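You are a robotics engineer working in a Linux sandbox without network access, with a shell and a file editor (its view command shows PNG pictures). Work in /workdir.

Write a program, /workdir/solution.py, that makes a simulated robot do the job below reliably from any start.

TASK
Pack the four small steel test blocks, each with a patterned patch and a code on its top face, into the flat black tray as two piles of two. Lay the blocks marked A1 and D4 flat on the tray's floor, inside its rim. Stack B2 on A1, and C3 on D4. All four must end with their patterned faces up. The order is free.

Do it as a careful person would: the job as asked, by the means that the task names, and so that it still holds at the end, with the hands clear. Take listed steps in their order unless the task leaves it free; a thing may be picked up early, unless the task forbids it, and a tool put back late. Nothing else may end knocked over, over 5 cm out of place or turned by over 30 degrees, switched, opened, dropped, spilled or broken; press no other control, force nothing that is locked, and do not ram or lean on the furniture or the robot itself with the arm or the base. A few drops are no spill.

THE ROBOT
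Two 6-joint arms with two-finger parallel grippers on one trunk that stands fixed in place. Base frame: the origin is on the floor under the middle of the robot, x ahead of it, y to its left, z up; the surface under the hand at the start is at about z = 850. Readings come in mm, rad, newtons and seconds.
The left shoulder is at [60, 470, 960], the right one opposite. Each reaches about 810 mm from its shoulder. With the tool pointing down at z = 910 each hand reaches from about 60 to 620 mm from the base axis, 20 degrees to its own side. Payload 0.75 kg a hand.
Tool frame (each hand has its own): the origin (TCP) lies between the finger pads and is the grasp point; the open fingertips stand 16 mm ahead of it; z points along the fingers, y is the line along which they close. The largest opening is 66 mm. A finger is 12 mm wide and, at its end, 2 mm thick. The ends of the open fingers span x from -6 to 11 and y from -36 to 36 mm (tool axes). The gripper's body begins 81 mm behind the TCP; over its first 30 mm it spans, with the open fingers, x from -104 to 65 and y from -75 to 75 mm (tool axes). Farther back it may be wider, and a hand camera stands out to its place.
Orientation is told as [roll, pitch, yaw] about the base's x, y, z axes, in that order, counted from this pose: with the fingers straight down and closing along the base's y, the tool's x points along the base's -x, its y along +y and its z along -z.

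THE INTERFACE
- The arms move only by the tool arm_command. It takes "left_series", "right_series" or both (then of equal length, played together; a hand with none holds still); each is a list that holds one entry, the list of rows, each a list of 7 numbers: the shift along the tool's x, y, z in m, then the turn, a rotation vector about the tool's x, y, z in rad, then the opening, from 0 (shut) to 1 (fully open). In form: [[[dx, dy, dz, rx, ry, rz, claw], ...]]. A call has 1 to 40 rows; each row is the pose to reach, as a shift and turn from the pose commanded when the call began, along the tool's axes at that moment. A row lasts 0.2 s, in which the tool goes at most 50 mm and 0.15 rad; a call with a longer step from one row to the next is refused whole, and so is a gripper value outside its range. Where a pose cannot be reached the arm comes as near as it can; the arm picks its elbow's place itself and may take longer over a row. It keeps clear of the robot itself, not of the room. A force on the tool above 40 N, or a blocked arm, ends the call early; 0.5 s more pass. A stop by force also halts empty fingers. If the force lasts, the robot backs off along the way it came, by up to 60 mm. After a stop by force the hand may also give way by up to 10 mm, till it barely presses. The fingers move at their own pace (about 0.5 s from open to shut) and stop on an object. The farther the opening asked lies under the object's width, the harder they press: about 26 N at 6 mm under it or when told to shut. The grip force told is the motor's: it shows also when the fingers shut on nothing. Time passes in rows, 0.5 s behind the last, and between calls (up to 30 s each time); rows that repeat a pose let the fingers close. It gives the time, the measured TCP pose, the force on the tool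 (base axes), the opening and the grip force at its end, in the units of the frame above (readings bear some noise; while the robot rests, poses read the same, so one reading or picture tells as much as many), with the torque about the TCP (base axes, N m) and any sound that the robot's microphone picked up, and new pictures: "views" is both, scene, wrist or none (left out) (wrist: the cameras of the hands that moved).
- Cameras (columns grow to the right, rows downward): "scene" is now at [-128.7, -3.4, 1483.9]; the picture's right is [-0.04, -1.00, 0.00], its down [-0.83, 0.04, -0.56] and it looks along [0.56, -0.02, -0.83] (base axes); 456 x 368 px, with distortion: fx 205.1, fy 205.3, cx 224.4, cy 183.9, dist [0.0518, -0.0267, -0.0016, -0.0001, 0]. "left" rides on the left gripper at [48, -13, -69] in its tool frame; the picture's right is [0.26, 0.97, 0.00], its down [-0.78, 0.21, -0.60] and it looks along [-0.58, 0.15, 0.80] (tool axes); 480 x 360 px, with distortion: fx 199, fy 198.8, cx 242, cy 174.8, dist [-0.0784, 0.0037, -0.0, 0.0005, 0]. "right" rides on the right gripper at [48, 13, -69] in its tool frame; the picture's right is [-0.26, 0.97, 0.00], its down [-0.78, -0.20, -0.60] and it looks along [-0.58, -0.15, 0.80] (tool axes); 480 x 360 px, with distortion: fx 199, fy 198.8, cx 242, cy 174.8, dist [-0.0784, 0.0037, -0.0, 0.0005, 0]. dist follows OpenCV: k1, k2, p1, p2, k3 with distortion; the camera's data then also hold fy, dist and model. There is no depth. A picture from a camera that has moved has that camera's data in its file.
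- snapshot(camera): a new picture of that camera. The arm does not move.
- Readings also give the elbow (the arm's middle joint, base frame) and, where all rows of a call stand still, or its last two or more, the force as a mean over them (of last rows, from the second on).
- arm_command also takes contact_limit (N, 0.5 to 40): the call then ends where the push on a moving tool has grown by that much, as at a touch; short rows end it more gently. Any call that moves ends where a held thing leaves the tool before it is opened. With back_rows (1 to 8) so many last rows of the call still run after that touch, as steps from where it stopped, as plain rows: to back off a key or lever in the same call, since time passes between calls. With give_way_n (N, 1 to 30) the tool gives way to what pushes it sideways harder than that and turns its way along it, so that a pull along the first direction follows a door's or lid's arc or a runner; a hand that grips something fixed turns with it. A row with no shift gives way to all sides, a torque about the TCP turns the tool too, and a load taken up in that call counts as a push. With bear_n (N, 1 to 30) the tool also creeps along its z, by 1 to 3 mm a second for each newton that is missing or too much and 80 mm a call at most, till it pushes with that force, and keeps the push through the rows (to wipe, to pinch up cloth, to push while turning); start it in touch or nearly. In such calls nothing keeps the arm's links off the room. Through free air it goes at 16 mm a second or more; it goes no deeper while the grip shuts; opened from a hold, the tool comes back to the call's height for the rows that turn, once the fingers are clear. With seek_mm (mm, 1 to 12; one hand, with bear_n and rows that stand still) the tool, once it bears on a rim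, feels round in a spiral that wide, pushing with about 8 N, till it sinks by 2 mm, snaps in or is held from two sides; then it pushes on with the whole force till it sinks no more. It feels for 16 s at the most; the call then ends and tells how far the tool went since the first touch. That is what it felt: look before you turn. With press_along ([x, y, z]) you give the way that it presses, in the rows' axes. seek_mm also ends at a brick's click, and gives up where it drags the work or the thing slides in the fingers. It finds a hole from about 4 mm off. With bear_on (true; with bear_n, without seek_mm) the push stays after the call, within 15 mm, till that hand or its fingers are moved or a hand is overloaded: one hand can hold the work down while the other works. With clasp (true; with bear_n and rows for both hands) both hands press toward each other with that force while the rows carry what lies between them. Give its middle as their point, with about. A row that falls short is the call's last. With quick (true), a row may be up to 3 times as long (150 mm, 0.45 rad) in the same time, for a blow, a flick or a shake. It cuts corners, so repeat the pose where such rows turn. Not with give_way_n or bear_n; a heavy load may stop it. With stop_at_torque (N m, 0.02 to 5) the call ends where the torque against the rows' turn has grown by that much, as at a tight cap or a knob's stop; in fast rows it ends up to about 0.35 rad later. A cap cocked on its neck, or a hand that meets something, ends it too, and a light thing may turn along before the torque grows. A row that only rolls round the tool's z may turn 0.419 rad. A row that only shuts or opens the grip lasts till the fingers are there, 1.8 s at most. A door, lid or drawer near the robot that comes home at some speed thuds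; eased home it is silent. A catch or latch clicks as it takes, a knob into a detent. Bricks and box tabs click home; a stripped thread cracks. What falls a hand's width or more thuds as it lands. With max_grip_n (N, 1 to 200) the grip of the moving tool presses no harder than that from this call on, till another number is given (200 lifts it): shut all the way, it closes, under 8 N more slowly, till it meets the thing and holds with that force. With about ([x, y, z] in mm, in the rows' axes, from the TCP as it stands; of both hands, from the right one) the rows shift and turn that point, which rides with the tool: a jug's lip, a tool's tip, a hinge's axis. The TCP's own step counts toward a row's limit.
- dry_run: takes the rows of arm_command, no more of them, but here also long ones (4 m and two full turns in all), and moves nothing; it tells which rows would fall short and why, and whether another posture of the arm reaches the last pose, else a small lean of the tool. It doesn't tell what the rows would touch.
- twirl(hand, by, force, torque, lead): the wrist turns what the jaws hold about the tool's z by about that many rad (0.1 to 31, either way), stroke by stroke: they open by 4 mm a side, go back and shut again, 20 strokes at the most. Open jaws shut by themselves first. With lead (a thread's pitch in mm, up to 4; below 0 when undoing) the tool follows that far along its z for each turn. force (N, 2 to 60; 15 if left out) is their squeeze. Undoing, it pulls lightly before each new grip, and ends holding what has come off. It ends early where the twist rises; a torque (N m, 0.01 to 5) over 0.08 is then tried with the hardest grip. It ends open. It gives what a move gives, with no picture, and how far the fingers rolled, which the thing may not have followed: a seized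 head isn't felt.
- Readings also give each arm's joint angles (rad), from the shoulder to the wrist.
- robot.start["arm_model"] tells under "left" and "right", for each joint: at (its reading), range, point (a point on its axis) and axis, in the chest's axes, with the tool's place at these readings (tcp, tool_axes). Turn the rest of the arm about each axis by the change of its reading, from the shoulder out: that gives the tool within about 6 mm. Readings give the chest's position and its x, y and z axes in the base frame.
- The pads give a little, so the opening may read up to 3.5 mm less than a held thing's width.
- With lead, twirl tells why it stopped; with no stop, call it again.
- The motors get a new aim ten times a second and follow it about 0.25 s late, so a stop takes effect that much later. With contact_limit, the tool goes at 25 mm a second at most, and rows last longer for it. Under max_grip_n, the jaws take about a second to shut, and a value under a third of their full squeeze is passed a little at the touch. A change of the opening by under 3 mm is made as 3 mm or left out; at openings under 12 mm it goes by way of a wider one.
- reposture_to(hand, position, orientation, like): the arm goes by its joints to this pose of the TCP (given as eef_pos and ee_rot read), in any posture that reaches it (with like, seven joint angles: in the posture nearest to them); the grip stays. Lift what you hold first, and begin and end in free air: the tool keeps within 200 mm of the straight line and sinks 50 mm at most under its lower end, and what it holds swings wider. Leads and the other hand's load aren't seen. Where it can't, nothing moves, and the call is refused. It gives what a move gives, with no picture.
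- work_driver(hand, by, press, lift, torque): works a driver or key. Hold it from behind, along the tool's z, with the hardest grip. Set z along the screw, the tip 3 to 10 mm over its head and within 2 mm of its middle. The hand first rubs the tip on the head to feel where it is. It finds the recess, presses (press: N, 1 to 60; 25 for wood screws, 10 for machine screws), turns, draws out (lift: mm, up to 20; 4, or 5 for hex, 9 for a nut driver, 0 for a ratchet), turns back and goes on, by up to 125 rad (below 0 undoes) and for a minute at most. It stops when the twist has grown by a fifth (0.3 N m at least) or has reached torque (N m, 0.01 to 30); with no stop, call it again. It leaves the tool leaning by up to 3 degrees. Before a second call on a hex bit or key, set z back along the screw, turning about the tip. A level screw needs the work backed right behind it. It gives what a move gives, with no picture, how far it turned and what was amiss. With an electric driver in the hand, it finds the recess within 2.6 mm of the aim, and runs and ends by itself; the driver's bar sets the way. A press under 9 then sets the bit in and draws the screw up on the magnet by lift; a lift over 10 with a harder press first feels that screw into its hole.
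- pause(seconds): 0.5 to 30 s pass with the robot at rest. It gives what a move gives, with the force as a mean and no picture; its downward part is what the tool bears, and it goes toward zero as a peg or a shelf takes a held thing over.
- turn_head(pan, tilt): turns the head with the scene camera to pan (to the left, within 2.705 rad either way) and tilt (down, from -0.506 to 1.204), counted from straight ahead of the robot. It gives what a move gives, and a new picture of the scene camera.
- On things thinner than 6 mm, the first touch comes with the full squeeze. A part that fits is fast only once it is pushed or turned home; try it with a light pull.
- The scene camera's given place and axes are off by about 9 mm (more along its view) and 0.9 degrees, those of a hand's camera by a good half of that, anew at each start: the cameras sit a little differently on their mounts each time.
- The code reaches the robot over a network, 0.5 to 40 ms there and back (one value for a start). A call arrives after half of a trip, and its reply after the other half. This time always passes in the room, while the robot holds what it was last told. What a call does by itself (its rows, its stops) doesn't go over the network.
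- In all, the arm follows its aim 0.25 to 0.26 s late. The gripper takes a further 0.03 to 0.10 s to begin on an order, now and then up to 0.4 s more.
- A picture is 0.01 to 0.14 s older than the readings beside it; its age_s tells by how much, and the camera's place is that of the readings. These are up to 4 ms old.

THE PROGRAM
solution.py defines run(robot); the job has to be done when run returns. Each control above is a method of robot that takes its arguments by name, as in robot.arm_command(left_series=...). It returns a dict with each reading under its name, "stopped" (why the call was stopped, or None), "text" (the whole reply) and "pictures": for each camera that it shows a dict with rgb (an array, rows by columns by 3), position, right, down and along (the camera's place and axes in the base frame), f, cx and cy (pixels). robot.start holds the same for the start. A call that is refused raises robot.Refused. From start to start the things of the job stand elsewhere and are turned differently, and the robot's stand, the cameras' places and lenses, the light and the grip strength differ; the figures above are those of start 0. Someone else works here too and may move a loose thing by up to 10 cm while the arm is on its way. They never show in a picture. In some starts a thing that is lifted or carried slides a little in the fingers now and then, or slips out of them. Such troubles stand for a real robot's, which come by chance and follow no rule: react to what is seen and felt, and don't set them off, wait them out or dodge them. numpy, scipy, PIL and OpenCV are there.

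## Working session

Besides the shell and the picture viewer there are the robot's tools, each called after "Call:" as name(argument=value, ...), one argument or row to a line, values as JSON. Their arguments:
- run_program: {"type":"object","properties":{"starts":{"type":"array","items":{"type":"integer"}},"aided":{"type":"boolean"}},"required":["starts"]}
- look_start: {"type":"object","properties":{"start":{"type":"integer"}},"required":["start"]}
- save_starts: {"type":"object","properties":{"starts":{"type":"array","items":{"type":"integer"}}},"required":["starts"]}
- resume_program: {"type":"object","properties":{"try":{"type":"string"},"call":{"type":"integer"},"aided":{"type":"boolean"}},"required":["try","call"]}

Start 0 reads:
time_s: 0.0
left_eef_pos: [289.0, 24.6, 1068.0]
left_ee_rot: [0.012, 0.007, -0.002]
left_force: [-0.6, -0.4, -0.1]
left_wrist_torque: [0.01, -0.01, 0.03]
left_width: 66.1
left_grasp_force: 0.1
left_joint angles: [1.096, 0.602, 0.0, 0.649, 0.002, 1.906, 1.094]
left_elbow: [159.9, 275.1, 1174.1]
right_eef_pos: [332.3, -254.5, 1120.7]
right_ee_rot: [-0.005, 0.009, 0.0]
right_force: [-1.5, -0.3, 0.1]
right_wrist_torque: [-0.06, 0.04, -0.01]
right_width: 66.1
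right_grasp_force: 0.1
right_joint angles: [0.668, -0.014, 0.0, 1.386, 0.002, 1.782, 0.668]
right_elbow: [103.0, -435.8, 1261.0]
chest position: [-0.1, 0.1, 959.8]
chest axes: [[1.0, -0.0002, 0.0], [0.0002, 1.0, 0.0], [0.0, 0.0, 1.0]]
head pan, tilt: [-0.044, 0.976]
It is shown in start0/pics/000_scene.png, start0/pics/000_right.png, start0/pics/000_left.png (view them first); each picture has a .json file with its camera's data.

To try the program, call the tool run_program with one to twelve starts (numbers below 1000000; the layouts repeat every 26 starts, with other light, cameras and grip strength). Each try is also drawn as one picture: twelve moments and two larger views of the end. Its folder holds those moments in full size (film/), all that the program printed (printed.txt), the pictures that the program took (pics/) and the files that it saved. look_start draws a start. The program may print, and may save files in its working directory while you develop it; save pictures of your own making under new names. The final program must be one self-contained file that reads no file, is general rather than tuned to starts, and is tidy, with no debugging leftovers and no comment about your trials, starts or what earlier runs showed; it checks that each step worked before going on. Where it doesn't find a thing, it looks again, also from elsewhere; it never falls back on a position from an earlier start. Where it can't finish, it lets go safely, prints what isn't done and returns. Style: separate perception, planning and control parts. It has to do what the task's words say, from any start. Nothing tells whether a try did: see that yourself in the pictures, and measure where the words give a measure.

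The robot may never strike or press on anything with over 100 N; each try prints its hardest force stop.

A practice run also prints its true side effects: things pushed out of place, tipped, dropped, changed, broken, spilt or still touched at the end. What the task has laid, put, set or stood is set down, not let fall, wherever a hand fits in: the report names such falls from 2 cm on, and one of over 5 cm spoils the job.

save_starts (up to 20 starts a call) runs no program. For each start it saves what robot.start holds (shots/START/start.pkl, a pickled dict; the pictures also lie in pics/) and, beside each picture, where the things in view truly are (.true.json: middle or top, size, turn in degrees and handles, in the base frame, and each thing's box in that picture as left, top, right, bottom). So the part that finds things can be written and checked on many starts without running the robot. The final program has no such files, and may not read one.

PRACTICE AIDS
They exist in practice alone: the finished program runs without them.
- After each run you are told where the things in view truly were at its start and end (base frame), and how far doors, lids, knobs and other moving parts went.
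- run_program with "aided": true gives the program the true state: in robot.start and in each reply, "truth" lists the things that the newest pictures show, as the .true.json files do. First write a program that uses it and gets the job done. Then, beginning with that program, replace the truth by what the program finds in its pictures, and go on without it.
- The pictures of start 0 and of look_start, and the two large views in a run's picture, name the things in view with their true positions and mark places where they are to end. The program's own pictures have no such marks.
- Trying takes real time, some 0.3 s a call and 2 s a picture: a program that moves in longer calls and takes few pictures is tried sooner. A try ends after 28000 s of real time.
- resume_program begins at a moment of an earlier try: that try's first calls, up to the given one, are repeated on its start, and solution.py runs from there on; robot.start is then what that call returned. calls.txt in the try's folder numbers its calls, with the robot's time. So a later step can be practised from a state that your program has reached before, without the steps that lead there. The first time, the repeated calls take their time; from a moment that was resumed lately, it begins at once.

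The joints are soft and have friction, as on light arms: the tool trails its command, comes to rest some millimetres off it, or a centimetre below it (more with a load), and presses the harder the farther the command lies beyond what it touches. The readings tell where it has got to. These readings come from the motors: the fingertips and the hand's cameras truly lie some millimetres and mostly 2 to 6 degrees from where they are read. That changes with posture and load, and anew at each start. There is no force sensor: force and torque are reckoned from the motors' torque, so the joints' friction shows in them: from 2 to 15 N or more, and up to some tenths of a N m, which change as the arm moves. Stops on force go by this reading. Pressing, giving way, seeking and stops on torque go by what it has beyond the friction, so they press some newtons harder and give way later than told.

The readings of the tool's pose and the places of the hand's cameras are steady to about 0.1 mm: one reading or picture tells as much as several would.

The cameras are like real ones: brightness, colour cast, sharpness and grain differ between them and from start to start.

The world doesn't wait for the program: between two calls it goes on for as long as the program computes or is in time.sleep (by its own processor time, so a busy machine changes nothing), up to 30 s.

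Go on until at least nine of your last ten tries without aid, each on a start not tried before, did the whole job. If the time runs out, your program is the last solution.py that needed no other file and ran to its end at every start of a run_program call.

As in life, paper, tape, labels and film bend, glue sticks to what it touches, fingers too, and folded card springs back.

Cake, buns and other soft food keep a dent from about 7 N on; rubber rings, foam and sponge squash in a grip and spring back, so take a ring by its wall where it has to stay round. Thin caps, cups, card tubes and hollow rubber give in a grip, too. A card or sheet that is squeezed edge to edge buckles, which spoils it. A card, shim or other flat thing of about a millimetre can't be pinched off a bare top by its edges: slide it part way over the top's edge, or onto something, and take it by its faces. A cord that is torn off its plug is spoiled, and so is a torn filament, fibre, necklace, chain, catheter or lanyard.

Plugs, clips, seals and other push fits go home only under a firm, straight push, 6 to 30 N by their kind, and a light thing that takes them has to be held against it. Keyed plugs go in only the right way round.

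```bash
cd /workdir; ls -la; ls -R start0; cat start0/pics/*.json; nproc; python3 -c "import cv2, scipy, numpy; print(cv2.__version__, scipy.__version__, numpy.__version__)"; python3 --version
```

```text
total 16
drwxr-xr-x  4 agent agent 4096 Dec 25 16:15 .
drwxr-xr-x 22 root  root  4096 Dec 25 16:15 ..
drwxr-xr-x  2 agent agent 4096 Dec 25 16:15 pics
drwxr-xr-x  3 agent agent 4096 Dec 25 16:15 start0
start0:
pics

start0/pics:
000_left.json
000_left.png
000_right.json
000_right.png
000_scene.json
000_scene.png
{"position": [242.2, 11.4, 1138.0], "right": [-0.2538, 0.9671, 0.0156], "down": [0.7812, 0.1955, 0.5929], "along": [0.5704, 0.1627, -0.8051], "f": 199.0, "cx": 242.0, "cy": 174.8, "fy": 198.8, "dist": [-0.0784, 0.0037, -0.0, 0.0005, 0], "model": "radial", "age_s": 0.109}{"position": [284.9, -241.7, 1190.0], "right": [0.2562, 0.9666, -0.0073], "down": [0.7813, -0.2027, 0.5904], "along": [0.5691, -0.157, -0.8071], "f": 199.0, "cx": 242.0, "cy": 174.8, "fy": 198.8, "dist": [-0.0784, 0.0037, -0.0, 0.0005, 0], "model": "radial", "age_s": 0.091}{"position": [-128.7, -3.4, 1483.9], "right": [-0.0438, -0.999, 0.0], "down": [-0.8271, 0.0363, -0.5609], "along": [0.5603, -0.0246, -0.8279], "f": 205.1, "cx": 224.4, "cy": 183.9, "fy": 205.3, "dist": [0.0518, -0.0267, -0.0016, -0.0001, 0], "model": "radial", "age_s": 0.093}2
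4.12.0 1.16.1 2.3.5
Python 3.13.15
```

View /workdir/start0/pics/000_scene.png

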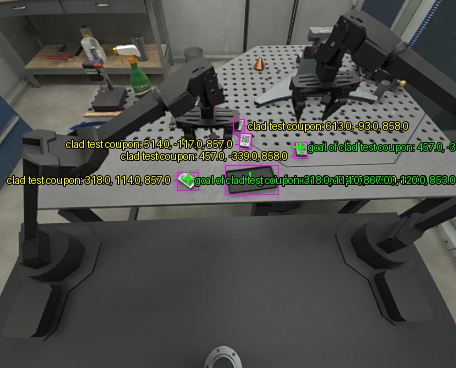

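View /workdir/start0/pics/000_left.png

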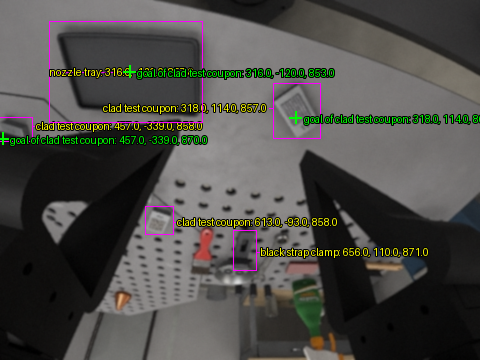

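View /workdir/start0/pics/000_right.png

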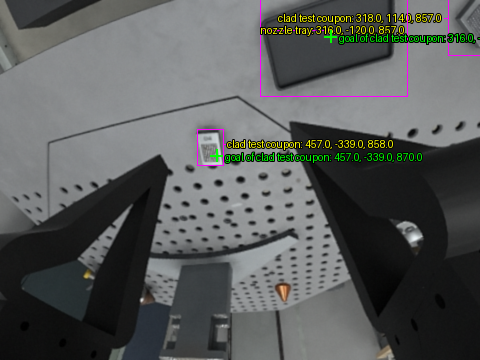

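Call:
save_starts(
  starts=[0,1,2,3,4,5,6,7,8,9,10,11,12],
)

```text
shots/0: start.pkl, pics/000_scene.true.json, pics/000_right.true.json, pics/000_left.true.json
shots/1: start.pkl, pics/000_scene.true.json, pics/000_right.true.json, pics/000_left.true.json
shots/2: start.pkl, pics/000_scene.true.json, pics/000_right.true.json, pics/000_left.true.json
shots/3: start.pkl, pics/000_scene.true.json, pics/000_right.true.json, pics/000_left.true.json
shots/4: start.pkl, pics/000_scene.true.json, pics/000_right.true.json, pics/000_left.true.json
shots/5: start.pkl, pics/000_scene.true.json, pics/000_right.true.json, pics/000_left.true.json
shots/6: start.pkl, pics/000_scene.true.json, pics/000_right.true.json, pics/000_left.true.json
shots/7: start.pkl, pics/000_scene.true.json, pics/000_right.true.json, pics/000_left.true.json
shots/8: start.pkl, pics/000_scene.true.json, pics/000_right.true.json, pics/000_left.true.json
shots/9: start.pkl, pics/000_scene.true.json, pics/000_right.true.json, pics/000_left.true.json
shots/10: start.pkl, pics/000_scene.true.json, pics/000_right.true.json, pics/000_left.true.json
shots/11: start.pkl, pics/000_scene.true.json, pics/000_right.true.json, pics/000_left.true.json
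shots/12: start.pkl, pics/000_scene.true.json, pics/000_right.true.json, pics/000_left.true.json
```

```bash
cd /workdir; ls -R shots/0; cat shots/0/pics/000_scene.true.json; echo; cat shots/0/pics/000_left.true.json; python3 -c "
import pickle
d=pickle.load(open('shots/0/start.pkl','rb'))
for k,v in d.items():
    if k=='pictures':
        for c,p in v.items(): print(c,{a:(b if a!='rgb' else b.shape) for a,b in p.items()})
    else: print(k, repr(v))
"
```

```text
shots/0:
pics
start.pkl

shots/0/pics:
000_left.json
000_left.png
000_left.true.json
000_right.json
000_right.png
000_right.true.json
000_scene.json
000_scene.png
000_scene.true.json
{"time_s": 0.0, "things": [{"name": "clad test coupon", "centre": [318.0, 114.0, 857.0], "size": [70.0, 40.0, 14.0], "yaw": -131.0, "tilt": 0, "foot_top_z": [850.0, 864.0], "box": [177, 172, 198, 190]}, {"name": "nozzle tray", "top": [316.0, -120.0, 853.0], "size": [166.0, 86.0], "yaw": -85.0}, {"name": "clad test coupon", "centre": [457.0, -339.0, 858.0], "size": [70.0, 40.0, 17.0], "yaw": -8.0, "tilt": 0, "foot_top_z": [850.0, 867.0], "box": [294, 142, 307, 158]}, {"name": "clad test coupon", "centre": [613.0, -93.0, 858.0], "size": [70.0, 40.0, 16.0], "yaw": -16.0, "tilt": 0, "foot_top_z": [850.0, 866.0], "box": [233, 119, 244, 133]}, {"name": "clad test coupon", "centre": [514.0, -117.0, 857.0], "size": [70.0, 40.0, 15.0], "yaw": -13.0, "tilt": 0, "foot_top_z": [850.0, 865.0], "box": [239, 133, 251, 149]}, {"name": "nozzle tray", "centre": [316.0, -120.0, 857.0], "size": [180.0, 100.0, 14.0], "yaw": -83.0, "tilt": 0, "foot_top_z": [850.0, 864.0], "box": [225, 165, 278, 194]}, {"name": "black strap clamp", "centre": [656.0, 110.0, 871.0], "size": [35.0, 128.0, 43.0], "yaw": -86.0, "tilt": 0, "foot_top_z": [850.0, 893.0]}]}
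{"time_s": 0.0, "things": [{"name": "clad test coupon", "centre": [318.0, 114.0, 857.0], "size": [70.0, 40.0, 14.0], "yaw": -131.0, "tilt": 0, "foot_top_z": [850.0, 864.0], "box": [273, 83, 320, 138]}, {"name": "nozzle tray", "top": [316.0, -120.0, 853.0], "size": [166.0, 86.0], "yaw": -85.0}, {"name": "clad test coupon", "centre": [457.0, -339.0, 858.0], "size": [70.0, 40.0, 17.0], "yaw": -8.0, "tilt": 0, "foot_top_z": [850.0, 867.0], "box": [-1, 117, 32, 141]}, {"name": "clad test coupon", "centre": [613.0, -93.0, 858.0], "size": [70.0, 40.0, 16.0], "yaw": -16.0, "tilt": 0, "foot_top_z": [850.0, 866.0], "box": [145, 206, 173, 234]}, {"name": "clad test coupon", "centre": [514.0, -117.0, 857.0], "size": [70.0, 40.0, 15.0], "yaw": -13.0, "tilt": 0, "foot_top_z": [850.0, 865.0]}, {"name": "nozzle tray", "centre": [316.0, -120.0, 857.0], "size": [180.0, 100.0, 14.0], "yaw": -83.0, "tilt": 0, "foot_top_z": [850.0, 864.0], "box": [49, 21, 202, 122]}, {"name": "black strap clamp", "centre": [656.0, 110.0, 871.0], "size": [35.0, 128.0, 43.0], "yaw": -86.0, "tilt": 0, "foot_top_z": [850.0, 893.0], "box": [233, 230, 256, 270]}]}stopped None
text 'time_s: 0.0\nleft_eef_pos: [289.0, 24.6, 1068.0]\nleft_ee_rot: [0.012, 0.007, -0.002]\nleft_force: [-0.6, -0.4, -0.1]\nleft_wrist_torque: [0.01, -0.01, 0.03]\nleft_width: 66.1\nleft_grasp_force: 0.1\nleft_joint angles: [1.096, 0.602, 0.0, 0.649, 0.002, 1.906, 1.094]\nleft_elbow: [159.9, 275.1, 1174.1]\nright_eef_pos: [332.3, -254.5, 1120.7]\nright_ee_rot: [-0.005, 0.009, 0.0]\nright_force: [-1.5, -0.3, 0.1]\nright_wrist_torque: [-0.06, 0.04, -0.01]\nright_width: 66.1\nright_grasp_force: 0.1\nright_joint angles: [0.668, -0.014, 0.0, 1.386, 0.002, 1.782, 0.668]\nright_elbow: [103.0, -435.8, 1261.0]\nchest position: [-0.1, 0.1, 959.8]\nchest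 axes: [[1.0, -0.0002, 0.0], [0.0002, 1.0, 0.0], [0.0, 0.0, 1.0]]\nhead pan, tilt: [-0.044, 0.976]'
time_s 0.0
left_eef_pos [289.0, 24.6, 1068.0]
left_ee_rot [0.012, 0.007, -0.002]
left_force [-0.6, -0.4, -0.1]
left_wrist_torque [0.01, -0.01, 0.03]
left_width 66.1
left_grasp_force 0.1
left_joint angles [1.096, 0.602, 0.0, 0.649, 0.002, 1.906, 1.094]
left_elbow [159.9, 275.1, 1174.1]
right_eef_pos [332.3, -254.5, 1120.7]
right_ee_rot [-0.005, 0.009, 0.0]
right_force [-1.5, -0.3, 0.1]
right_wrist_torque [-0.06, 0.04, -0.01]
right_width 66.1
right_grasp_force 0.1
right_joint angles [0.668, -0.014, 0.0, 1.386, 0.002, 1.782, 0.668]
right_elbow [103.0, -435.8, 1261.0]
chest position [-0.1, 0.1, 959.8]
chest axes [[1.0, -0.0002, 0.0], [0.0002, 1.0, 0.0], [0.0, 0.0, 1.0]]
head pan, tilt [-0.044, 0.976]
scene {'position': array([-128.7,   -3.4, 1483.9]), 'right': array([-0.0438, -0.999 ,  0.    ]), 'down': array([-0.8271,  0.0363, -0.5609]), 'along': array([ 0.5603, -0.0246, -0.8279]), 'f': 205.1, 'cx': 224.4, 'cy': 183.9, 'fy': 205.3, 'dist': array([ 0.0518, -0.0267, -0.0016, -0.0001,  0.    ]), 'model': 'radial', 'age_s': 0.093, 'rgb': (368, 456, 3)}
right {'position': array([ 284.9, -241.7, 1190. ]), 'right': array([ 0.2562,  0.9666, -0.0073]), 'down': array([ 0.7813, -0.2027,  0.5904]), 'along': array([ 0.5691, -0.157 , -0.8071]), 'f': 199.0, 'cx': 242.0, 'cy': 174.8, 'fy': 198.8, 'dist': array([-0.0784,  0.0037, -0.    ,  0.0005,  0.    ]), 'model': 'radial', 'age_s': 0.091, 'rgb': (360, 480, 3)}
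left {'position': array([ 242.2,   11.4, 1138. ]), 'right': array([-0.2538,  0.9671,  0.0156]), 'down': array([0.7812, 0.1955, 0.5929]), 'along': array([ 0.5704,  0.1627, -0.8051]), 'f': 199.0, 'cx': 242.0, 'cy': 174.8, 'fy': 198.8, 'dist': array([-0.0784,  0.0037, -0.    ,  0.0005,  0.    ]), 'model': 'radial', 'age_s': 0.109, 'rgb': (360, 480, 3)}
arm_model {'left': {'at': [1.09519, 0.60196, 0.0, 0.64909, 0.00175, 1.90573, 1.09397], 'range': [[-3.05433, 3.05433], [-1.81514, 1.22173], [0.0, 0.0], [0.03491, 3.10669], [-3.05433, 3.05433], [-1.8326, 2.19911], [-3.05433, 3.05433]], 'point': [[60.0, 470.0, -48.1], [60.0, 470.0, 0.0], [60.0, 470.0, 0.0], [160.2, 275.3, 213.5], [247.2, 106.5, 276.4], [290.6, 22.1, 307.8], [289.7, 23.5, 203.1]], 'axis': [[0.0, 0.0, -1.0], [0.8891, 0.4578, 0.0], [0.0, 0.0, 0.0], [0.8891, 0.4578, 0.0], [-0.4346, 0.844, -0.3143], [0.8893, 0.4573, -0.0017], [0.0084, -0.0127, 0.9999]], 'slides': [False, False, False, False, False, False, False], 'tcp': [289.0, 24.7, 108.1], 'tool_axes': [[-1.0, 0.0011, 0.0076], [0.0012, 0.9999, 0.0127], [-0.0076, 0.0127, -0.9999]]}, 'right': {'at': [0.66898, -0.01431, 0.0, 1.38509, 0.00122, 1.78216, 0.66776], 'range': [[-3.05433, 3.05433], [-1.81514, 1.22173], [0.0, 0.0], [0.03491, 3.10669], [-3.05433, 3.05433], [-1.8326, 2.19911], [-3.05433, 3.05433]], 'point': [[60.0, -470.0, -48.0], [60.0, -470.0, 0.0], [60.0, -470.0, 0.0], [103.4, -435.7, 300.8], [257.1, -314.2, 340.5], [334.0, -253.4, 360.4], [333.0, -254.0, 255.7]], 'axis': [[0.0, 0.0, 1.0], [-0.6202, 0.7844, 0.0], [0.0, 0.0, 0.0], [-0.6202, 0.7844, 0.0], [0.7688, 0.6078, 0.1986], [-0.6204, 0.7843, 0.0013], [-0.0097, -0.0061, -0.9999]], 'slides': [False, False, False, False, False, False, False], 'tcp': [332.1, -254.6, 160.7], 'tool_axes': [[-1.0, -0.0006, 0.0089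], [-0.0007, 1.0, -0.0061], [-0.0089, -0.0061, -0.9999]]}}
```

Call:
save_starts(
  starts=[13,14,15,16,17,18,19,20,21,22,23,24,25],
)

```text
shots/13: start.pkl, pics/000_scene.true.json, pics/000_right.true.json, pics/000_left.true.json
shots/14: start.pkl, pics/000_scene.true.json, pics/000_right.true.json, pics/000_left.true.json
shots/15: start.pkl, pics/000_scene.true.json, pics/000_right.true.json, pics/000_left.true.json
shots/16: start.pkl, pics/000_scene.true.json, pics/000_right.true.json, pics/000_left.true.json
shots/17: start.pkl, pics/000_scene.true.json, pics/000_right.true.json, pics/000_left.true.json
shots/18: start.pkl, pics/000_scene.true.json, pics/000_right.true.json, pics/000_left.true.json
shots/19: start.pkl, pics/000_scene.true.json, pics/000_right.true.json, pics/000_left.true.json
shots/20: start.pkl, pics/000_scene.true.json, pics/000_right.true.json, pics/000_left.true.json
shots/21: start.pkl, pics/000_scene.true.json, pics/000_right.true.json, pics/000_left.true.json
shots/22: start.pkl, pics/000_scene.true.json, pics/000_right.true.json, pics/000_left.true.json
shots/23: start.pkl, pics/000_scene.true.json, pics/000_right.true.json, pics/000_left.true.json
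shots/24: start.pkl, pics/000_scene.true.json, pics/000_right.true.json, pics/000_left.true.json
shots/25: start.pkl, pics/000_scene.true.json, pics/000_right.true.json, pics/000_left.true.json
```

```bash
cd /workdir; cat > show.py <<'E'
import json,pickle,glob,sys,numpy as np,cv2
for s in range(26):
    try: d=pickle.load(open(f'shots/{s}/start.pkl','rb'))
    except Exception: continue
    th={}
    for c in ['scene','left','right']:
        for t in json.load(open(f'shots/{s}/pics/000_{c}.true.json'))['things']:
            th[(t['name'],tuple(t.get('centre',t.get('top'))))]=t
    print('START',s,d['left_eef_pos'],d['right_eef_pos'],d['head pan, tilt'],d['chest position'], d['pictures']['scene']['position'], d['pictures']['scene']['rgb'].shape,d['pictures']['left']['rgb'].shape, d['pictures']['left']['f'])
    for k,t in sorted(th.items()):
        print('   ',k,t['size'],t['yaw'],t.get('tilt'),t.get('foot_top_z'))
E
python3 show.py
```

```text
START 0 [289.0, 24.6, 1068.0] [332.3, -254.5, 1120.7] [-0.044, 0.976] [-0.1, 0.1, 959.8] [-128.7   -3.4 1483.9] (368, 456, 3) (360, 480, 3) 199.0
    ('black strap clamp', (656.0, 110.0, 871.0)) [35.0, 128.0, 43.0] -86.0 0 [850.0, 893.0]
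    ('clad test coupon', (318.0, 114.0, 857.0)) [70.0, 40.0, 14.0] -131.0 0 [850.0, 864.0]
    ('clad test coupon', (457.0, -339.0, 858.0)) [70.0, 40.0, 17.0] -8.0 0 [850.0, 867.0]
    ('clad test coupon', (514.0, -117.0, 857.0)) [70.0, 40.0, 15.0] -13.0 0 [850.0, 865.0]
    ('clad test coupon', (613.0, -93.0, 858.0)) [70.0, 40.0, 16.0] -16.0 0 [850.0, 866.0]
    ('nozzle tray', (316.0, -120.0, 853.0)) [166.0, 86.0] -85.0 None None
    ('nozzle tray', (316.0, -120.0, 857.0)) [180.0, 100.0, 14.0] -83.0 0 [850.0, 864.0]
START 1 [395.4, 470.7, 1036.6] [322.9, -366.7, 1140.6] [-0.171, 0.709] [-0.0, 0.0, 959.9] [-114.1  -16.1 1507.2] (368, 456, 3) (360, 480, 3) 199.0
    ('clad test coupon', (303.0, -429.0, 858.0)) [70.0, 40.0, 17.0] 51.0 0 [850.0, 867.0]
    ('clad test coupon', (396.0, 10.0, 857.0)) [70.0, 40.0, 14.0] 120.0 0 [850.0, 864.0]
    ('clad test coupon', (612.0, -441.0, 857.0)) [70.0, 40.0, 15.0] -106.0 0 [850.0, 865.0]
    ('clad test coupon', (677.0, -164.0, 858.0)) [70.0, 40.0, 16.0] 151.0 0 [850.0, 866.0]Traceback (most recent call last):
  File "/workdir/show.py", line 11, in <module>
    print('   ',k,t['size'],t['yaw'],t.get('tilt'),t.get('foot_top_z'))
                  ~^^^^^^^^
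KeyError: 'size'
```

```bash
cd /workdir; sed -i "s/t\['size'\],t\['yaw'\]/t.get('size'),t.get('yaw')/" show.py; python3 show.py
```

```text
START 0 [289.0, 24.6, 1068.0] [332.3, -254.5, 1120.7] [-0.044, 0.976] [-0.1, 0.1, 959.8] [-128.7   -3.4 1483.9] (368, 456, 3) (360, 480, 3) 199.0
    ('black strap clamp', (656.0, 110.0, 871.0)) [35.0, 128.0, 43.0] -86.0 0 [850.0, 893.0]
    ('clad test coupon', (318.0, 114.0, 857.0)) [70.0, 40.0, 14.0] -131.0 0 [850.0, 864.0]
    ('clad test coupon', (457.0, -339.0, 858.0)) [70.0, 40.0, 17.0] -8.0 0 [850.0, 867.0]
    ('clad test coupon', (514.0, -117.0, 857.0)) [70.0, 40.0, 15.0] -13.0 0 [850.0, 865.0]
    ('clad test coupon', (613.0, -93.0, 858.0)) [70.0, 40.0, 16.0] -16.0 0 [850.0, 866.0]
    ('nozzle tray', (316.0, -120.0, 853.0)) [166.0, 86.0] -85.0 None None
    ('nozzle tray', (316.0, -120.0, 857.0)) [180.0, 100.0, 14.0] -83.0 0 [850.0, 864.0]
START 1 [395.4, 470.7, 1036.6] [322.9, -366.7, 1140.6] [-0.171, 0.709] [-0.0, 0.0, 959.9] [-114.1  -16.1 1507.2] (368, 456, 3) (360, 480, 3) 199.0
    ('clad test coupon', (303.0, -429.0, 858.0)) [70.0, 40.0, 17.0] 51.0 0 [850.0, 867.0]
    ('clad test coupon', (396.0, 10.0, 857.0)) [70.0, 40.0, 14.0] 120.0 0 [850.0, 864.0]
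    ('clad test coupon', (612.0, -441.0, 857.0)) [70.0, 40.0, 15.0] -106.0 0 [850.0, 865.0]
    ('clad test coupon', (677.0, -164.0, 858.0)) [70.0, 40.0, 16.0] 151.0 0 [850.0, 866.0]
    ('gauge lifting lever', (758.0, 368.0, 1031.0)) None None None None
    ('gauge plunger', (776.0, 410.0, 960.0)) None None None None
    ('nozzle tray', (372.0, -262.0, 853.0)) [166.0, 86.0] -8.0 None None
    ('nozzle tray', (372.0, -262.0, 857.0)) [180.0, 100.0, 14.0] -6.0 0 [850.0, 864.0]
    ('safety goggles', (560.0, 420.0, 887.0)) [164.0, 159.0, 76.0] -80.0 1 [849.0, 926.0]
    ('thickness gauge', (800.0, 410.0, 960.0)) [120.0, 150.0, 220.0] -90.0 0 [850.0, 1070.0]
    ('wire brush', (670.0, 350.0, 870.0)) [266.0, 30.0, 40.0] -87.0 0 [850.0, 890.0]
START 2 [352.4, 37.2, 1016.2] [276.3, -222.0, 1147.7] [-0.138, 0.871] [-0.0, 0.2, 959.9] [-122.5  -11.7 1492.4] (368, 456, 3) (360, 480, 3) 199.0
    ('22 mm spanner', (735.0, 198.0, 856.0)) [264.0, 51.0, 14.0] 0.0 1 [847.0, 864.0]
    ('black strap clamp', (656.0, 110.0, 871.0)) [35.0, 128.0, 43.0] -86.0 0 [850.0, 893.0]
    ('clad test coupon', (389.0, 79.0, 857.0)) [70.0, 40.0, 14.0] -96.0 0 [850.0, 864.0]
    ('clad test coupon', (479.0, -289.0, 858.0)) [70.0, 40.0, 17.0] 115.0 0 [850.0, 867.0]
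    ('clad test coupon', (585.0, -84.0, 858.0)) [70.0, 40.0, 16.0] -16.0 0 [850.0, 866.0]
    ('clad test coupon', (687.0, -152.0, 857.0)) [70.0, 40.0, 15.0] 9.0 0 [850.0, 865.0]
    ('dusting brush', (728.0, 18.0, 858.0)) [220.0, 51.0, 17.0] 0.0 0 [850.0, 867.0]
    ('nozzle tray', (419.0, -108.0, 853.0)) [166.0, 86.0] 18.0 None None
    ('nozzle tray', (419.0, -108.0, 857.0)) [180.0, 100.0, 14.0] 20.0 0 [850.0, 864.0]
START 3 [354.1, 14.4, 1015.2] [364.6, -365.2, 1130.6] [-0.11, 0.785] [0.0, 0.1, 959.9] [-117.2  -10.  1500.1] (368, 456, 3) (360, 480, 3) 199.0
    ('22 mm spanner', (735.0, 148.0, 856.0)) [264.0, 51.0, 14.0] 0.0 1 [847.0, 864.0]
    ('black strap clamp', (656.0, 60.0, 871.0)) [35.0, 128.0, 43.0] -86.0 0 [850.0, 893.0]
    ('clad test coupon', (298.0, -11.0, 857.0)) [70.0, 40.0, 14.0] -115.0 0 [850.0, 864.0]
    ('clad test coupon', (474.0, -197.0, 858.0)) [70.0, 40.0, 17.0] -49.0 0 [850.0, 867.0]
    ('clad test coupon', (487.0, -39.0, 858.0)) [70.0, 40.0, 16.0] 75.0 0 [850.0, 866.0]
    ('clad test coupon', (565.0, -312.0, 857.0)) [70.0, 40.0, 15.0] 25.0 0 [850.0, 865.0]
    ('dusting brush', (728.0, -32.0, 858.0)) [220.0, 51.0, 17.0] 0.0 0 [850.0, 867.0]
    ('nozzle tray', (329.0, -165.0, 853.0)) [166.0, 86.0] 1.0 None None
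    ('nozzle tray', (329.0, -165.0, 857.0)) [180.0, 100.0, 14.0] 3.0 0 [850.0, 864.0]
START 4 [334.9, 115.3, 1017.3] [339.6, -244.5, 1083.2] [-0.12, 0.951] [-0.0, -0.1, 960.1] [-127.6   -9.7 1485.8] (368, 456, 3) (360, 480, 3) 199.0
    ('22 mm spanner', (735.0, 198.0, 856.0)) [264.0, 51.0, 14.0] 0.0 1 [847.0, 864.0]
    ('black strap clamp', (656.0, 110.0, 871.0)) [35.0, 128.0, 43.0] -86.0 0 [850.0, 893.0]
    ('clad test coupon', (328.0, -312.0, 858.0)) [70.0, 40.0, 17.0] -99.0 0 [850.0, 867.0]
    ('clad test coupon', (411.0, 206.0, 857.0)) [70.0, 40.0, 14.0] -128.0 0 [850.0, 864.0]
    ('clad test coupon', (528.0, 13.0, 858.0)) [70.0, 40.0, 16.0] 106.0 0 [850.0, 866.0]
    ('clad test coupon', (637.0, -170.0, 857.0)) [70.0, 40.0, 15.0] 127.0 0 [850.0, 865.0]
    ('dusting brush', (728.0, 18.0, 858.0)) [220.0, 51.0, 17.0] 0.0 0 [850.0, 867.0]
    ('nozzle tray', (388.0, -74.0, 853.0)) [166.0, 86.0] -76.0 None None
    ('nozzle tray', (388.0, -74.0, 857.0)) [180.0, 100.0, 14.0] -74.0 0 [850.0, 864.0]
START 5 [282.2, 66.9, 1055.5] [390.4, -327.2, 1070.5] [-0.422, 0.862] [0.1, 0.0, 960.1] [-128.7  -35.2 1493.1] (368, 456, 3) (360, 480, 3) 199.0
    ('black strap clamp', (656.0, 60.0, 871.0)) [35.0, 128.0, 43.0] -86.0 0 [850.0, 893.0]
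    ('clad test coupon', (350.0, -382.0, 858.0)) [70.0, 40.0, 17.0] 111.0 0 [850.0, 867.0]
    ('clad test coupon', (356.0, 130.0, 857.0)) [70.0, 40.0, 14.0] -174.0 0 [850.0, 864.0]
    ('clad test coupon', (526.0, 40.0, 858.0)) [70.0, 40.0, 16.0] 12.0 0 [850.0, 866.0]
    ('clad test coupon', (588.0, -134.0, 857.0)) [70.0, 40.0, 15.0] 25.0 0 [850.0, 865.0]
    ('nozzle tray', (336.0, -104.0, 853.0)) [166.0, 86.0] 149.0 None None
    ('nozzle tray', (336.0, -104.0, 857.0)) [180.0, 100.0, 14.0] 151.0 0 [850.0, 864.0]
START 6 [284.5, 56.7, 1055.1] [275.4, -223.5, 1134.2] [0.063, 0.948] [-0.2, -0.0, 959.8] [-126.9    4.9 1486.1] (368, 456, 3) (360, 480, 3) 199.0
    ('black strap clamp', (656.0, 110.0, 871.0)) [35.0, 128.0, 43.0] -86.0 0 [850.0, 893.0]
    ('clad test coupon', (283.0, 81.0, 857.0)) [70.0, 40.0, 14.0] -133.0 0 [850.0, 864.0]
    ('clad test coupon', (464.0, -173.0, 858.0)) [70.0, 40.0, 17.0] -74.0 0 [850.0, 867.0]
    ('clad test coupon', (562.0, -330.0, 857.0)) [70.0, 40.0, 15.0] -177.0 0 [850.0, 865.0]
    ('clad test coupon', (593.0, -91.0, 858.0)) [70.0, 40.0, 16.0] 23.0 0 [850.0, 866.0]
    ('nozzle tray', (339.0, -132.0, 853.0)) [166.0, 86.0] 75.0 None None
    ('nozzle tray', (339.0, -132.0, 857.0)) [180.0, 100.0, 14.0] 77.0 0 [850.0, 864.0]
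START 7 [341.4, 95.9, 1016.5] [376.0, -328.7, 1052.2] [-0.223, 0.744] [0.1, -0.0, 960.3] [-116.7  -20.4 1503.9] (368, 456, 3) (360, 480, 3) 199.0
    ('22 mm spanner', (735.0, 198.0, 856.0)) [264.0, 51.0, 14.0] 0.0 1 [847.0, 864.0]
    ('black strap clamp', (656.0, 110.0, 871.0)) [35.0, 128.0, 43.0] -86.0 0 [850.0, 893.0]
    ('clad test coupon', (416.0, -398.0, 858.0)) [70.0, 40.0, 17.0] -139.0 0 [850.0, 867.0]
    ('clad test coupon', (429.0, 199.0, 857.0)) [70.0, 40.0, 14.0] -97.0 0 [850.0, 864.0]
    ('clad test coupon', (473.0, 86.0, 858.0)) [70.0, 40.0, 16.0] 68.0 0 [850.0, 866.0]
    ('clad test coupon', (566.0, -341.0, 857.0)) [70.0, 40.0, 15.0] -128.0 0 [850.0, 865.0]
    ('dusting brush', (728.0, 18.0, 858.0)) [220.0, 51.0, 17.0] 0.0 0 [850.0, 867.0]
    ('nozzle tray', (361.0, -70.0, 853.0)) [166.0, 86.0] -174.0 None None
    ('nozzle tray', (361.0, -70.0, 857.0)) [180.0, 100.0, 14.0] -172.0 0 [850.0, 864.0]
START 8 [290.1, 7.3, 1015.5] [345.2, -446.7, 1088.7] [-0.433, 0.679] [-0.1, 0.0, 960.1] [-120.1  -40.1 1509.9] (368, 456, 3) (360, 480, 3) 199.0
    ('black strap clamp', (656.0, 60.0, 871.0)) [35.0, 128.0, 43.0] -86.0 0 [850.0, 893.0]
    ('clad test coupon', (401.0, 56.0, 857.0)) [70.0, 40.0, 14.0] 93.0 0 [850.0, 864.0]
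    ('clad test coupon', (403.0, -400.0, 858.0)) [70.0, 40.0, 17.0] 131.0 0 [850.0, 867.0]
    ('clad test coupon', (560.0, -420.0, 857.0)) [70.0, 40.0, 15.0] -88.0 0 [850.0, 865.0]
    ('clad test coupon', (609.0, -145.0, 858.0)) [70.0, 40.0, 16.0] 163.0 0 [850.0, 866.0]
    ('nozzle tray', (350.0, -178.0, 853.0)) [166.0, 86.0] 73.0 None None
    ('nozzle tray', (350.0, -178.0, 857.0)) [180.0, 100.0, 14.0] 75.0 0 [850.0, 864.0]
START 9 [347.2, 69.7, 1040.2] [307.3, -177.0, 1109.9] [-0.096, 0.941] [0.0, 0.1, 959.8] [-126.6   -7.7 1486.7] (368, 456, 3) (360, 480, 3) 199.0
    ('black strap clamp', (656.0, 110.0, 871.0)) [35.0, 128.0, 43.0] -86.0 0 [850.0, 893.0]
    ('clad test coupon', (303.0, 43.0, 857.0)) [70.0, 40.0, 14.0] -146.0 0 [850.0, 864.0]
    ('clad test coupon', (318.0, -240.0, 858.0)) [70.0, 40.0, 17.0] -84.0 0 [850.0, 867.0]
    ('clad test coupon', (525.0, 40.0, 858.0)) [70.0, 40.0, 16.0] -70.0 0 [850.0, 866.0]
    ('clad test coupon', (694.0, -225.0, 857.0)) [70.0, 40.0, 15.0] 177.0 0 [850.0, 865.0]
    ('dusting brush', (728.0, 18.0, 858.0)) [220.0, 51.0, 17.0] 0.0 0 [850.0, 867.0]
    ('nozzle tray', (397.0, -97.0, 853.0)) [166.0, 86.0] 15.0 None None
    ('nozzle tray', (397.0, -97.0, 857.0)) [180.0, 100.0, 14.0] 17.0 0 [850.0, 864.0]
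START 10 [290.6, 10.9, 1070.3] [306.4, -284.9, 1142.5] [-0.101, 1.016] [-0.0, -0.1, 960.0] [-131.9   -7.6 1480.9] (368, 456, 3) (360, 480, 3) 199.0
    ('black strap clamp', (656.0, 60.0, 871.0)) [35.0, 128.0, 43.0] -86.0 0 [850.0, 893.0]
    ('clad test coupon', (361.0, -413.0, 858.0)) [70.0, 40.0, 17.0] -75.0 0 [850.0, 867.0]
    ('clad test coupon', (367.0, 102.0, 857.0)) [70.0, 40.0, 14.0] 47.0 0 [850.0, 864.0]
    ('clad test coupon', (559.0, -45.0, 858.0)) [70.0, 40.0, 16.0] 65.0 0 [850.0, 866.0]
    ('clad test coupon', (614.0, -207.0, 857.0)) [70.0, 40.0, 15.0] 41.0 0 [850.0, 865.0]
    ('nozzle tray', (318.0, -115.0, 853.0)) [166.0, 86.0] 53.0 None None
    ('nozzle tray', (318.0, -115.0, 857.0)) [180.0, 100.0, 14.0] 55.0 0 [850.0, 864.0]
START 11 [342.9, 90.7, 1040.9] [296.1, -194.7, 1112.0] [-0.222, 0.761] [0.2, -0.1, 960.0] [-117.6  -20.2 1502.2] (368, 456, 3) (360, 480, 3) 199.0
    ('black strap clamp', (656.0, 110.0, 871.0)) [35.0, 128.0, 43.0] -86.0 0 [850.0, 893.0]
    ('clad test coupon', (390.0, 56.0, 857.0)) [70.0, 40.0, 14.0] 9.0 0 [850.0, 864.0]
    ('clad test coupon', (451.0, -368.0, 858.0)) [70.0, 40.0, 17.0] -46.0 0 [850.0, 867.0]
    ('clad test coupon', (529.0, 85.0, 858.0)) [70.0, 40.0, 16.0] 93.0 0 [850.0, 866.0]
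    ('clad test coupon', (592.0, -188.0, 857.0)) [70.0, 40.0, 15.0] 102.0 0 [850.0, 865.0]
    ('dusting brush', (728.0, 18.0, 858.0)) [220.0, 51.0, 17.0] 0.0 0 [850.0, 867.0]
    ('nozzle tray', (381.0, -153.0, 853.0)) [166.0, 86.0] -155.0 None None
    ('nozzle tray', (381.0, -153.0, 857.0)) [180.0, 100.0, 14.0] -153.0 0 [850.0, 864.0]
START 12 [285.1, 51.7, 1043.3] [413.8, -293.3, 1044.6] [-0.168, 0.857] [0.0, 0.1, 960.1] [-122.   -14.5 1493.7] (368, 456, 3) (360, 480, 3) 199.0
    ('black strap clamp', (656.0, 110.0, 871.0)) [35.0, 128.0, 43.0] -86.0 0 [850.0, 893.0]
    ('clad test coupon', (320.0, -318.0, 858.0)) [70.0, 40.0, 17.0] 75.0 0 [850.0, 867.0]
    ('clad test coupon', (406.0, 63.0, 857.0)) [70.0, 40.0, 14.0] 67.0 0 [850.0, 864.0]
    ('clad test coupon', (583.0, -88.0, 858.0)) [70.0, 40.0, 16.0] 118.0 0 [850.0, 866.0]
    ('clad test coupon', (590.0, -286.0, 857.0)) [70.0, 40.0, 15.0] -162.0 0 [850.0, 865.0]
    ('nozzle tray', (410.0, -118.0, 853.0)) [166.0, 86.0] 40.0 None None
    ('nozzle tray', (410.0, -118.0, 857.0)) [180.0, 100.0, 14.0] 42.0 0 [850.0, 864.0]
START 13 [285.4, 52.6, 1068.4] [289.4, -204.8, 1107.6] [-0.276, 0.874] [0.1, 0.2, 960.1] [-125.1  -23.1 1492.2] (368, 456, 3) (360, 480, 3) 199.0
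    ('black strap clamp', (656.0, 110.0, 871.0)) [35.0, 128.0, 43.0] -86.0 0 [850.0, 893.0]
    ('clad test coupon', (315.0, -314.0, 858.0)) [70.0, 40.0, 17.0] 174.0 0 [850.0, 867.0]
    ('clad test coupon', (357.0, 78.0, 857.0)) [70.0, 40.0, 14.0] 146.0 0 [850.0, 864.0]
    ('clad test coupon', (563.0, -30.0, 858.0)) [70.0, 40.0, 16.0] -170.0 0 [850.0, 866.0]
    ('clad test coupon', (663.0, -163.0, 857.0)) [70.0, 40.0, 15.0] 31.0 0 [850.0, 865.0]
    ('nozzle tray', (334.0, -117.0, 853.0)) [166.0, 86.0] 63.0 None None
    ('nozzle tray', (334.0, -117.0, 857.0)) [180.0, 100.0, 14.0] 65.0 0 [850.0, 864.0]
START 14 [341.3, 92.9, 1017.0] [346.6, -234.1, 1092.3] [-0.18, 0.757] [-0.0, 0.0, 959.9] [-116.7  -16.3 1502.4] (368, 456, 3) (360, 480, 3) 199.0
    ('black strap clamp', (656.0, 160.0, 871.0)) [35.0, 128.0, 43.0] -86.0 0 [850.0, 893.0]
    ('clad test coupon', (368.0, -297.0, 858.0)) [70.0, 40.0, 17.0] 36.0 0 [850.0, 867.0]
    ('clad test coupon', (390.0, 189.0, 857.0)) [70.0, 40.0, 14.0] 58.0 0 [850.0, 864.0]
    ('clad test coupon', (499.0, 63.0, 858.0)) [70.0, 40.0, 16.0] -41.0 0 [850.0, 866.0]
    ('clad test coupon', (616.0, -264.0, 857.0)) [70.0, 40.0, 15.0] 27.0 0 [850.0, 865.0]
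    ('dusting brush', (728.0, 68.0, 858.0)) [220.0, 51.0, 17.0] 0.0 0 [850.0, 867.0]
    ('nozzle tray', (390.0, -96.0, 853.0)) [166.0, 86.0] -32.0 None None
    ('nozzle tray', (390.0, -96.0, 857.0)) [180.0, 100.0, 14.0] -30.0 0 [850.0, 864.0]
START 15 [289.8, 3.2, 1016.5] [297.4, -294.9, 1145.0] [-0.246, 0.73] [0.0, -0.1, 960.1] [-113.2  -23.5 1502.1] (368, 456, 3) (360, 480, 3) 199.0
    ('clad test coupon', (447.0, -330.0, 858.0)) [70.0, 40.0, 17.0] -31.0 0 [850.0, 867.0]
    ('clad test coupon', (468.0, 143.0, 857.0)) [70.0, 40.0, 14.0] 4.0 0 [850.0, 864.0]
    ('clad test coupon', (575.0, -414.0, 857.0)) [70.0, 40.0, 15.0] -65.0 0 [850.0, 865.0]
    ('clad test coupon', (618.0, -161.0, 858.0)) [70.0, 40.0, 16.0] -26.0 0 [850.0, 866.0]
    ('nozzle tray', (461.0, -149.0, 853.0)) [166.0, 86.0] 54.0 None None
    ('nozzle tray', (461.0, -149.0, 857.0)) [180.0, 100.0, 14.0] 56.0 0 [850.0, 864.0]
START 16 [289.9, 17.2, 1069.7] [325.5, -262.8, 1117.6] [-0.372, 0.789] [-0.1, -0.0, 959.9] [-123.   -32.7 1499.6] (368, 456, 3) (360, 480, 3) 199.0
    ('black strap clamp', (656.0, 110.0, 871.0)) [35.0, 128.0, 43.0] -86.0 0 [850.0, 893.0]
    ('clad test coupon', (287.0, 74.0, 857.0)) [70.0, 40.0, 14.0] -77.0 0 [850.0, 864.0]
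    ('clad test coupon', (473.0, -410.0, 858.0)) [70.0, 40.0, 17.0] 170.0 0 [850.0, 867.0]
    ('clad test coupon', (573.0, -311.0, 857.0)) [70.0, 40.0, 15.0] 132.0 0 [850.0, 865.0]
    ('clad test coupon', (597.0, -111.0, 858.0)) [70.0, 40.0, 16.0] 37.0 0 [850.0, 866.0]
    ('nozzle tray', (380.0, -112.0, 853.0)) [166.0, 86.0] 41.0 None None
    ('nozzle tray', (380.0, -112.0, 857.0)) [180.0, 100.0, 14.0] 43.0 0 [850.0, 864.0]
START 17 [376.4, 649.0, 1031.5] [314.4, -275.9, 1086.3] [-0.408, 0.778] [0.1, -0.1, 960.0] [-123.7  -36.  1500.6] (368, 456, 3) (360, 480, 3) 199.0
    ('clad test coupon', (427.0, -242.0, 858.0)) [70.0, 40.0, 17.0] -142.0 0 [850.0, 867.0]
    ('clad test coupon', (427.0, 96.0, 857.0)) [70.0, 40.0, 14.0] -150.0 0 [850.0, 864.0]
    ('clad test coupon', (571.0, -316.0, 857.0)) [70.0, 40.0, 15.0] -4.0 0 [850.0, 865.0]
    ('clad test coupon', (612.0, -52.0, 858.0)) [70.0, 40.0, 16.0] -15.0 0 [850.0, 866.0]
    ('gauge lifting lever', (758.0, 468.0, 1031.0)) None None None None
    ('gauge plunger', (776.0, 510.0, 960.0)) None None None None
    ('nozzle tray', (448.0, -79.0, 853.0)) [166.0, 86.0] 131.0 None None
    ('nozzle tray', (448.0, -79.0, 857.0)) [180.0, 100.0, 14.0] 133.0 0 [850.0, 864.0]
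    ('safety goggles', (560.0, 520.0, 887.0)) [164.0, 159.0, 76.0] -80.0 1 [849.0, 926.0]
    ('wire brush', (670.0, 450.0, 870.0)) [266.0, 30.0, 40.0] -87.0 0 [850.0, 890.0]
START 18 [301.7, 186.2, 1113.7] [280.2, -73.4, 1079.5] [0.099, 1.002] [0.1, -0.0, 960.0] [-130.9    7.6 1481.9] (368, 456, 3) (360, 480, 3) 199.0
    ('black strap clamp', (656.0, 160.0, 871.0)) [35.0, 128.0, 43.0] -86.0 0 [850.0, 893.0]
    ('clad test coupon', (328.0, -135.0, 858.0)) [70.0, 40.0, 17.0] 132.0 0 [850.0, 867.0]
    ('clad test coupon', (383.0, 142.0, 857.0)) [70.0, 40.0, 14.0] 140.0 0 [850.0, 864.0]
    ('clad test coupon', (490.0, 150.0, 858.0)) [70.0, 40.0, 16.0] 171.0 0 [850.0, 866.0]
    ('clad test coupon', (593.0, -37.0, 857.0)) [70.0, 40.0, 15.0] -80.0 0 [850.0, 865.0]
    ('nozzle tray', (413.0, 10.0, 853.0)) [166.0, 86.0] 6.0 None None
    ('nozzle tray', (413.0, 10.0, 857.0)) [180.0, 100.0, 14.0] 8.0 0 [850.0, 864.0]
START 19 [353.3, 25.1, 1015.2] [301.6, -290.1, 1103.3] [-0.185, 0.979] [-0.0, 0.1, 959.9] [-130.3  -14.3 1483.6] (368, 456, 3) (360, 480, 3) 199.0
    ('black strap clamp', (706.0, 60.0, 871.0)) [35.0, 128.0, 43.0] -86.0 0 [850.0, 893.0]
    ('clad test coupon', (419.0, 39.0, 857.0)) [70.0, 40.0, 14.0] -168.0 0 [850.0, 864.0]
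    ('clad test coupon', (462.0, -343.0, 858.0)) [70.0, 40.0, 17.0] -152.0 0 [850.0, 867.0]
    ('clad test coupon', (594.0, -59.0, 858.0)) [70.0, 40.0, 16.0] -152.0 0 [850.0, 866.0]
    ('clad test coupon', (723.0, -214.0, 857.0)) [70.0, 40.0, 15.0] -139.0 0 [850.0, 865.0]
    ('nozzle tray', (404.0, -188.0, 853.0)) [166.0, 86.0] 29.0 None None
    ('nozzle tray', (404.0, -188.0, 857.0)) [180.0, 100.0, 14.0] 31.0 0 [850.0, 864.0]
START 20 [270.7, 104.5, 1059.8] [316.2, -160.2, 1074.4] [0.173, 0.824] [-0.1, -0.1, 960.1] [-120.2   15.1 1496.6] (368, 456, 3) (360, 480, 3) 199.0
    ('clad test coupon', (419.0, 217.0, 857.0)) [70.0, 40.0, 14.0] -107.0 0 [850.0, 864.0]
    ('clad test coupon', (465.0, -245.0, 858.0)) [70.0, 40.0, 17.0] 33.0 0 [850.0, 867.0]
    ('clad test coupon', (555.0, 40.0, 858.0)) [70.0, 40.0, 16.0] -71.0 0 [850.0, 866.0]
    ('clad test coupon', (623.0, -136.0, 857.0)) [70.0, 40.0, 15.0] -32.0 0 [850.0, 865.0]
    ('nozzle tray', (408.0, -60.0, 853.0)) [166.0, 86.0] 35.0 None None
    ('nozzle tray', (408.0, -60.0, 857.0)) [180.0, 100.0, 14.0] 37.0 0 [850.0, 864.0]
START 21 [346.8, 70.5, 1016.4] [291.7, -200.3, 1113.0] [-0.223, 0.771] [-0.0, -0.0, 959.8] [-118.1  -20.3 1501.3] (368, 456, 3) (360, 480, 3) 199.0
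    ('22 mm spanner', (735.0, 148.0, 856.0)) [264.0, 51.0, 14.0] 0.0 1 [847.0, 864.0]
    ('black strap clamp', (656.0, 60.0, 871.0)) [35.0, 128.0, 43.0] -86.0 0 [850.0, 893.0]
    ('clad test coupon', (391.0, 143.0, 857.0)) [70.0, 40.0, 14.0] -124.0 0 [850.0, 864.0]
    ('clad test coupon', (427.0, -412.0, 858.0)) [70.0, 40.0, 17.0] 118.0 0 [850.0, 867.0]
    ('clad test coupon', (472.0, 35.0, 858.0)) [70.0, 40.0, 16.0] -96.0 0 [850.0, 866.0]
    ('clad test coupon', (660.0, -175.0, 857.0)) [70.0, 40.0, 15.0] 46.0 0 [850.0, 865.0]
    ('dusting brush', (728.0, -32.0, 858.0)) [220.0, 51.0, 17.0] 0.0 0 [850.0, 867.0]
    ('nozzle tray', (403.0, -220.0, 853.0)) [166.0, 86.0] 166.0 None None
    ('nozzle tray', (403.0, -220.0, 857.0)) [180.0, 100.0, 14.0] 168.0 0 [850.0, 864.0]
START 22 [352.8, 26.5, 1015.9] [277.2, -220.9, 1131.9] [-0.377, 0.967] [-0.0, 0.1, 960.0] [-133.6  -29.  1484.5] (368, 456, 3) (360, 480, 3) 199.0
    ('black strap clamp', (656.0, 110.0, 871.0)) [35.0, 128.0, 43.0] -86.0 0 [850.0, 893.0]
    ('clad test coupon', (451.0, 37.0, 857.0)) [70.0, 40.0, 14.0] -61.0 0 [850.0, 864.0]
    ('clad test coupon', (456.0, -294.0, 858.0)) [70.0, 40.0, 17.0] -81.0 0 [850.0, 867.0]
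    ('clad test coupon', (627.0, -290.0, 857.0)) [70.0, 40.0, 15.0] -69.0 0 [850.0, 865.0]
    ('clad test coupon', (658.0, -91.0, 858.0)) [70.0, 40.0, 16.0] 153.0 0 [850.0, 866.0]
    ('dusting brush', (728.0, 18.0, 858.0)) [220.0, 51.0, 17.0] 0.0 0 [850.0, 867.0]
    ('nozzle tray', (362.0, -124.0, 853.0)) [166.0, 86.0] 169.0 None None
    ('nozzle tray', (362.0, -124.0, 857.0)) [180.0, 100.0, 14.0] 171.0 0 [850.0, 864.0]
START 23 [289.5, 21.5, 1053.4] [377.4, -299.5, 1083.9] [-0.115, 0.623] [-0.2, -0.2, 960.1] [-109.6  -11.3 1515.4] (368, 456, 3) (360, 480, 3) 199.0
    ('clad test coupon', (358.0, -265.0, 858.0)) [70.0, 40.0, 17.0] 142.0 0 [850.0, 867.0]
    ('clad test coupon', (403.0, 68.0, 857.0)) [70.0, 40.0, 14.0] -4.0 0 [850.0, 864.0]
    ('clad test coupon', (560.0, 73.0, 858.0)) [70.0, 40.0, 16.0] 161.0 0 [850.0, 866.0]
    ('clad test coupon', (658.0, -305.0, 857.0)) [70.0, 40.0, 15.0] 151.0 0 [850.0, 865.0]
    ('nozzle tray', (498.0, -197.0, 853.0)) [166.0, 86.0] -84.0 None None
    ('nozzle tray', (498.0, -197.0, 857.0)) [180.0, 100.0, 14.0] -82.0 0 [850.0, 864.0]
START 24 [287.1, 43.3, 1077.1] [371.6, -333.9, 1123.0] [-0.063, 0.846] [0.1, 0.2, 960.1] [-120.4   -5.4 1494.5] (368, 456, 3) (360, 480, 3) 199.0
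    ('black strap clamp', (656.0, 110.0, 871.0)) [35.0, 128.0, 43.0] -86.0 0 [850.0, 893.0]
    ('clad test coupon', (306.0, 57.0, 857.0)) [70.0, 40.0, 14.0] -119.0 0 [850.0, 864.0]
    ('clad test coupon', (402.0, -332.0, 858.0)) [70.0, 40.0, 17.0] -145.0 0 [850.0, 867.0]
    ('clad test coupon', (538.0, -239.0, 857.0)) [70.0, 40.0, 15.0] 13.0 0 [850.0, 865.0]
    ('clad test coupon', (662.0, -94.0, 858.0)) [70.0, 40.0, 16.0] 17.0 0 [850.0, 866.0]
    ('nozzle tray', (414.0, -116.0, 853.0)) [166.0, 86.0] -107.0 None None
    ('nozzle tray', (414.0, -116.0, 857.0)) [180.0, 100.0, 14.0] -105.0 0 [850.0, 864.0]
START 25 [340.0, 97.2, 1017.0] [308.1, -175.6, 1073.9] [-0.211, 1.011] [-0.1, -0.1, 960.0] [-133.   -15.9 1481.1] (368, 456, 3) (360, 480, 3) 199.0
    ('22 mm spanner', (735.0, 198.0, 856.0)) [264.0, 51.0, 14.0] 0.0 1 [847.0, 864.0]
    ('black strap clamp', (656.0, 110.0, 871.0)) [35.0, 128.0, 43.0] -86.0 0 [850.0, 893.0]
    ('clad test coupon', (303.0, 102.0, 857.0)) [70.0, 40.0, 14.0] -47.0 0 [850.0, 864.0]
    ('clad test coupon', (306.0, -297.0, 858.0)) [70.0, 40.0, 17.0] -26.0 0 [850.0, 867.0]
    ('clad test coupon', (537.0, 99.0, 858.0)) [70.0, 40.0, 16.0] -148.0 0 [850.0, 866.0]
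    ('clad test coupon', (566.0, -111.0, 857.0)) [70.0, 40.0, 15.0] 74.0 0 [850.0, 865.0]
    ('dusting brush', (728.0, 18.0, 858.0)) [220.0, 51.0, 17.0] 0.0 0 [850.0, 867.0]
    ('nozzle tray', (339.0, -118.0, 853.0)) [166.0, 86.0] 10.0 None None
    ('nozzle tray', (339.0, -118.0, 857.0)) [180.0, 100.0, 14.0] 12.0 0 [850.0, 864.0]
```

```bash
cd /workdir; mkdir -p view; python3 -c "
import cv2,numpy as np
def row(s):
    ims=[cv2.imread(f'shots/{s}/pics/000_{c}.png') for c in ['scene','left','right']]
    ims=[cv2.copyMakeBorder(i,0,368-i.shape[0],0,0,0) for i in ims]
    return np.hstack(ims)
for k,ss in enumerate([[0,1,2,3],[4,5,6,7],[8,9,15,17],[18,19,23,25]]):
    cv2.imwrite(f'view/m{k}.png',np.vstack([row(s) for s in ss]))
"
```

```text
(no output)
```

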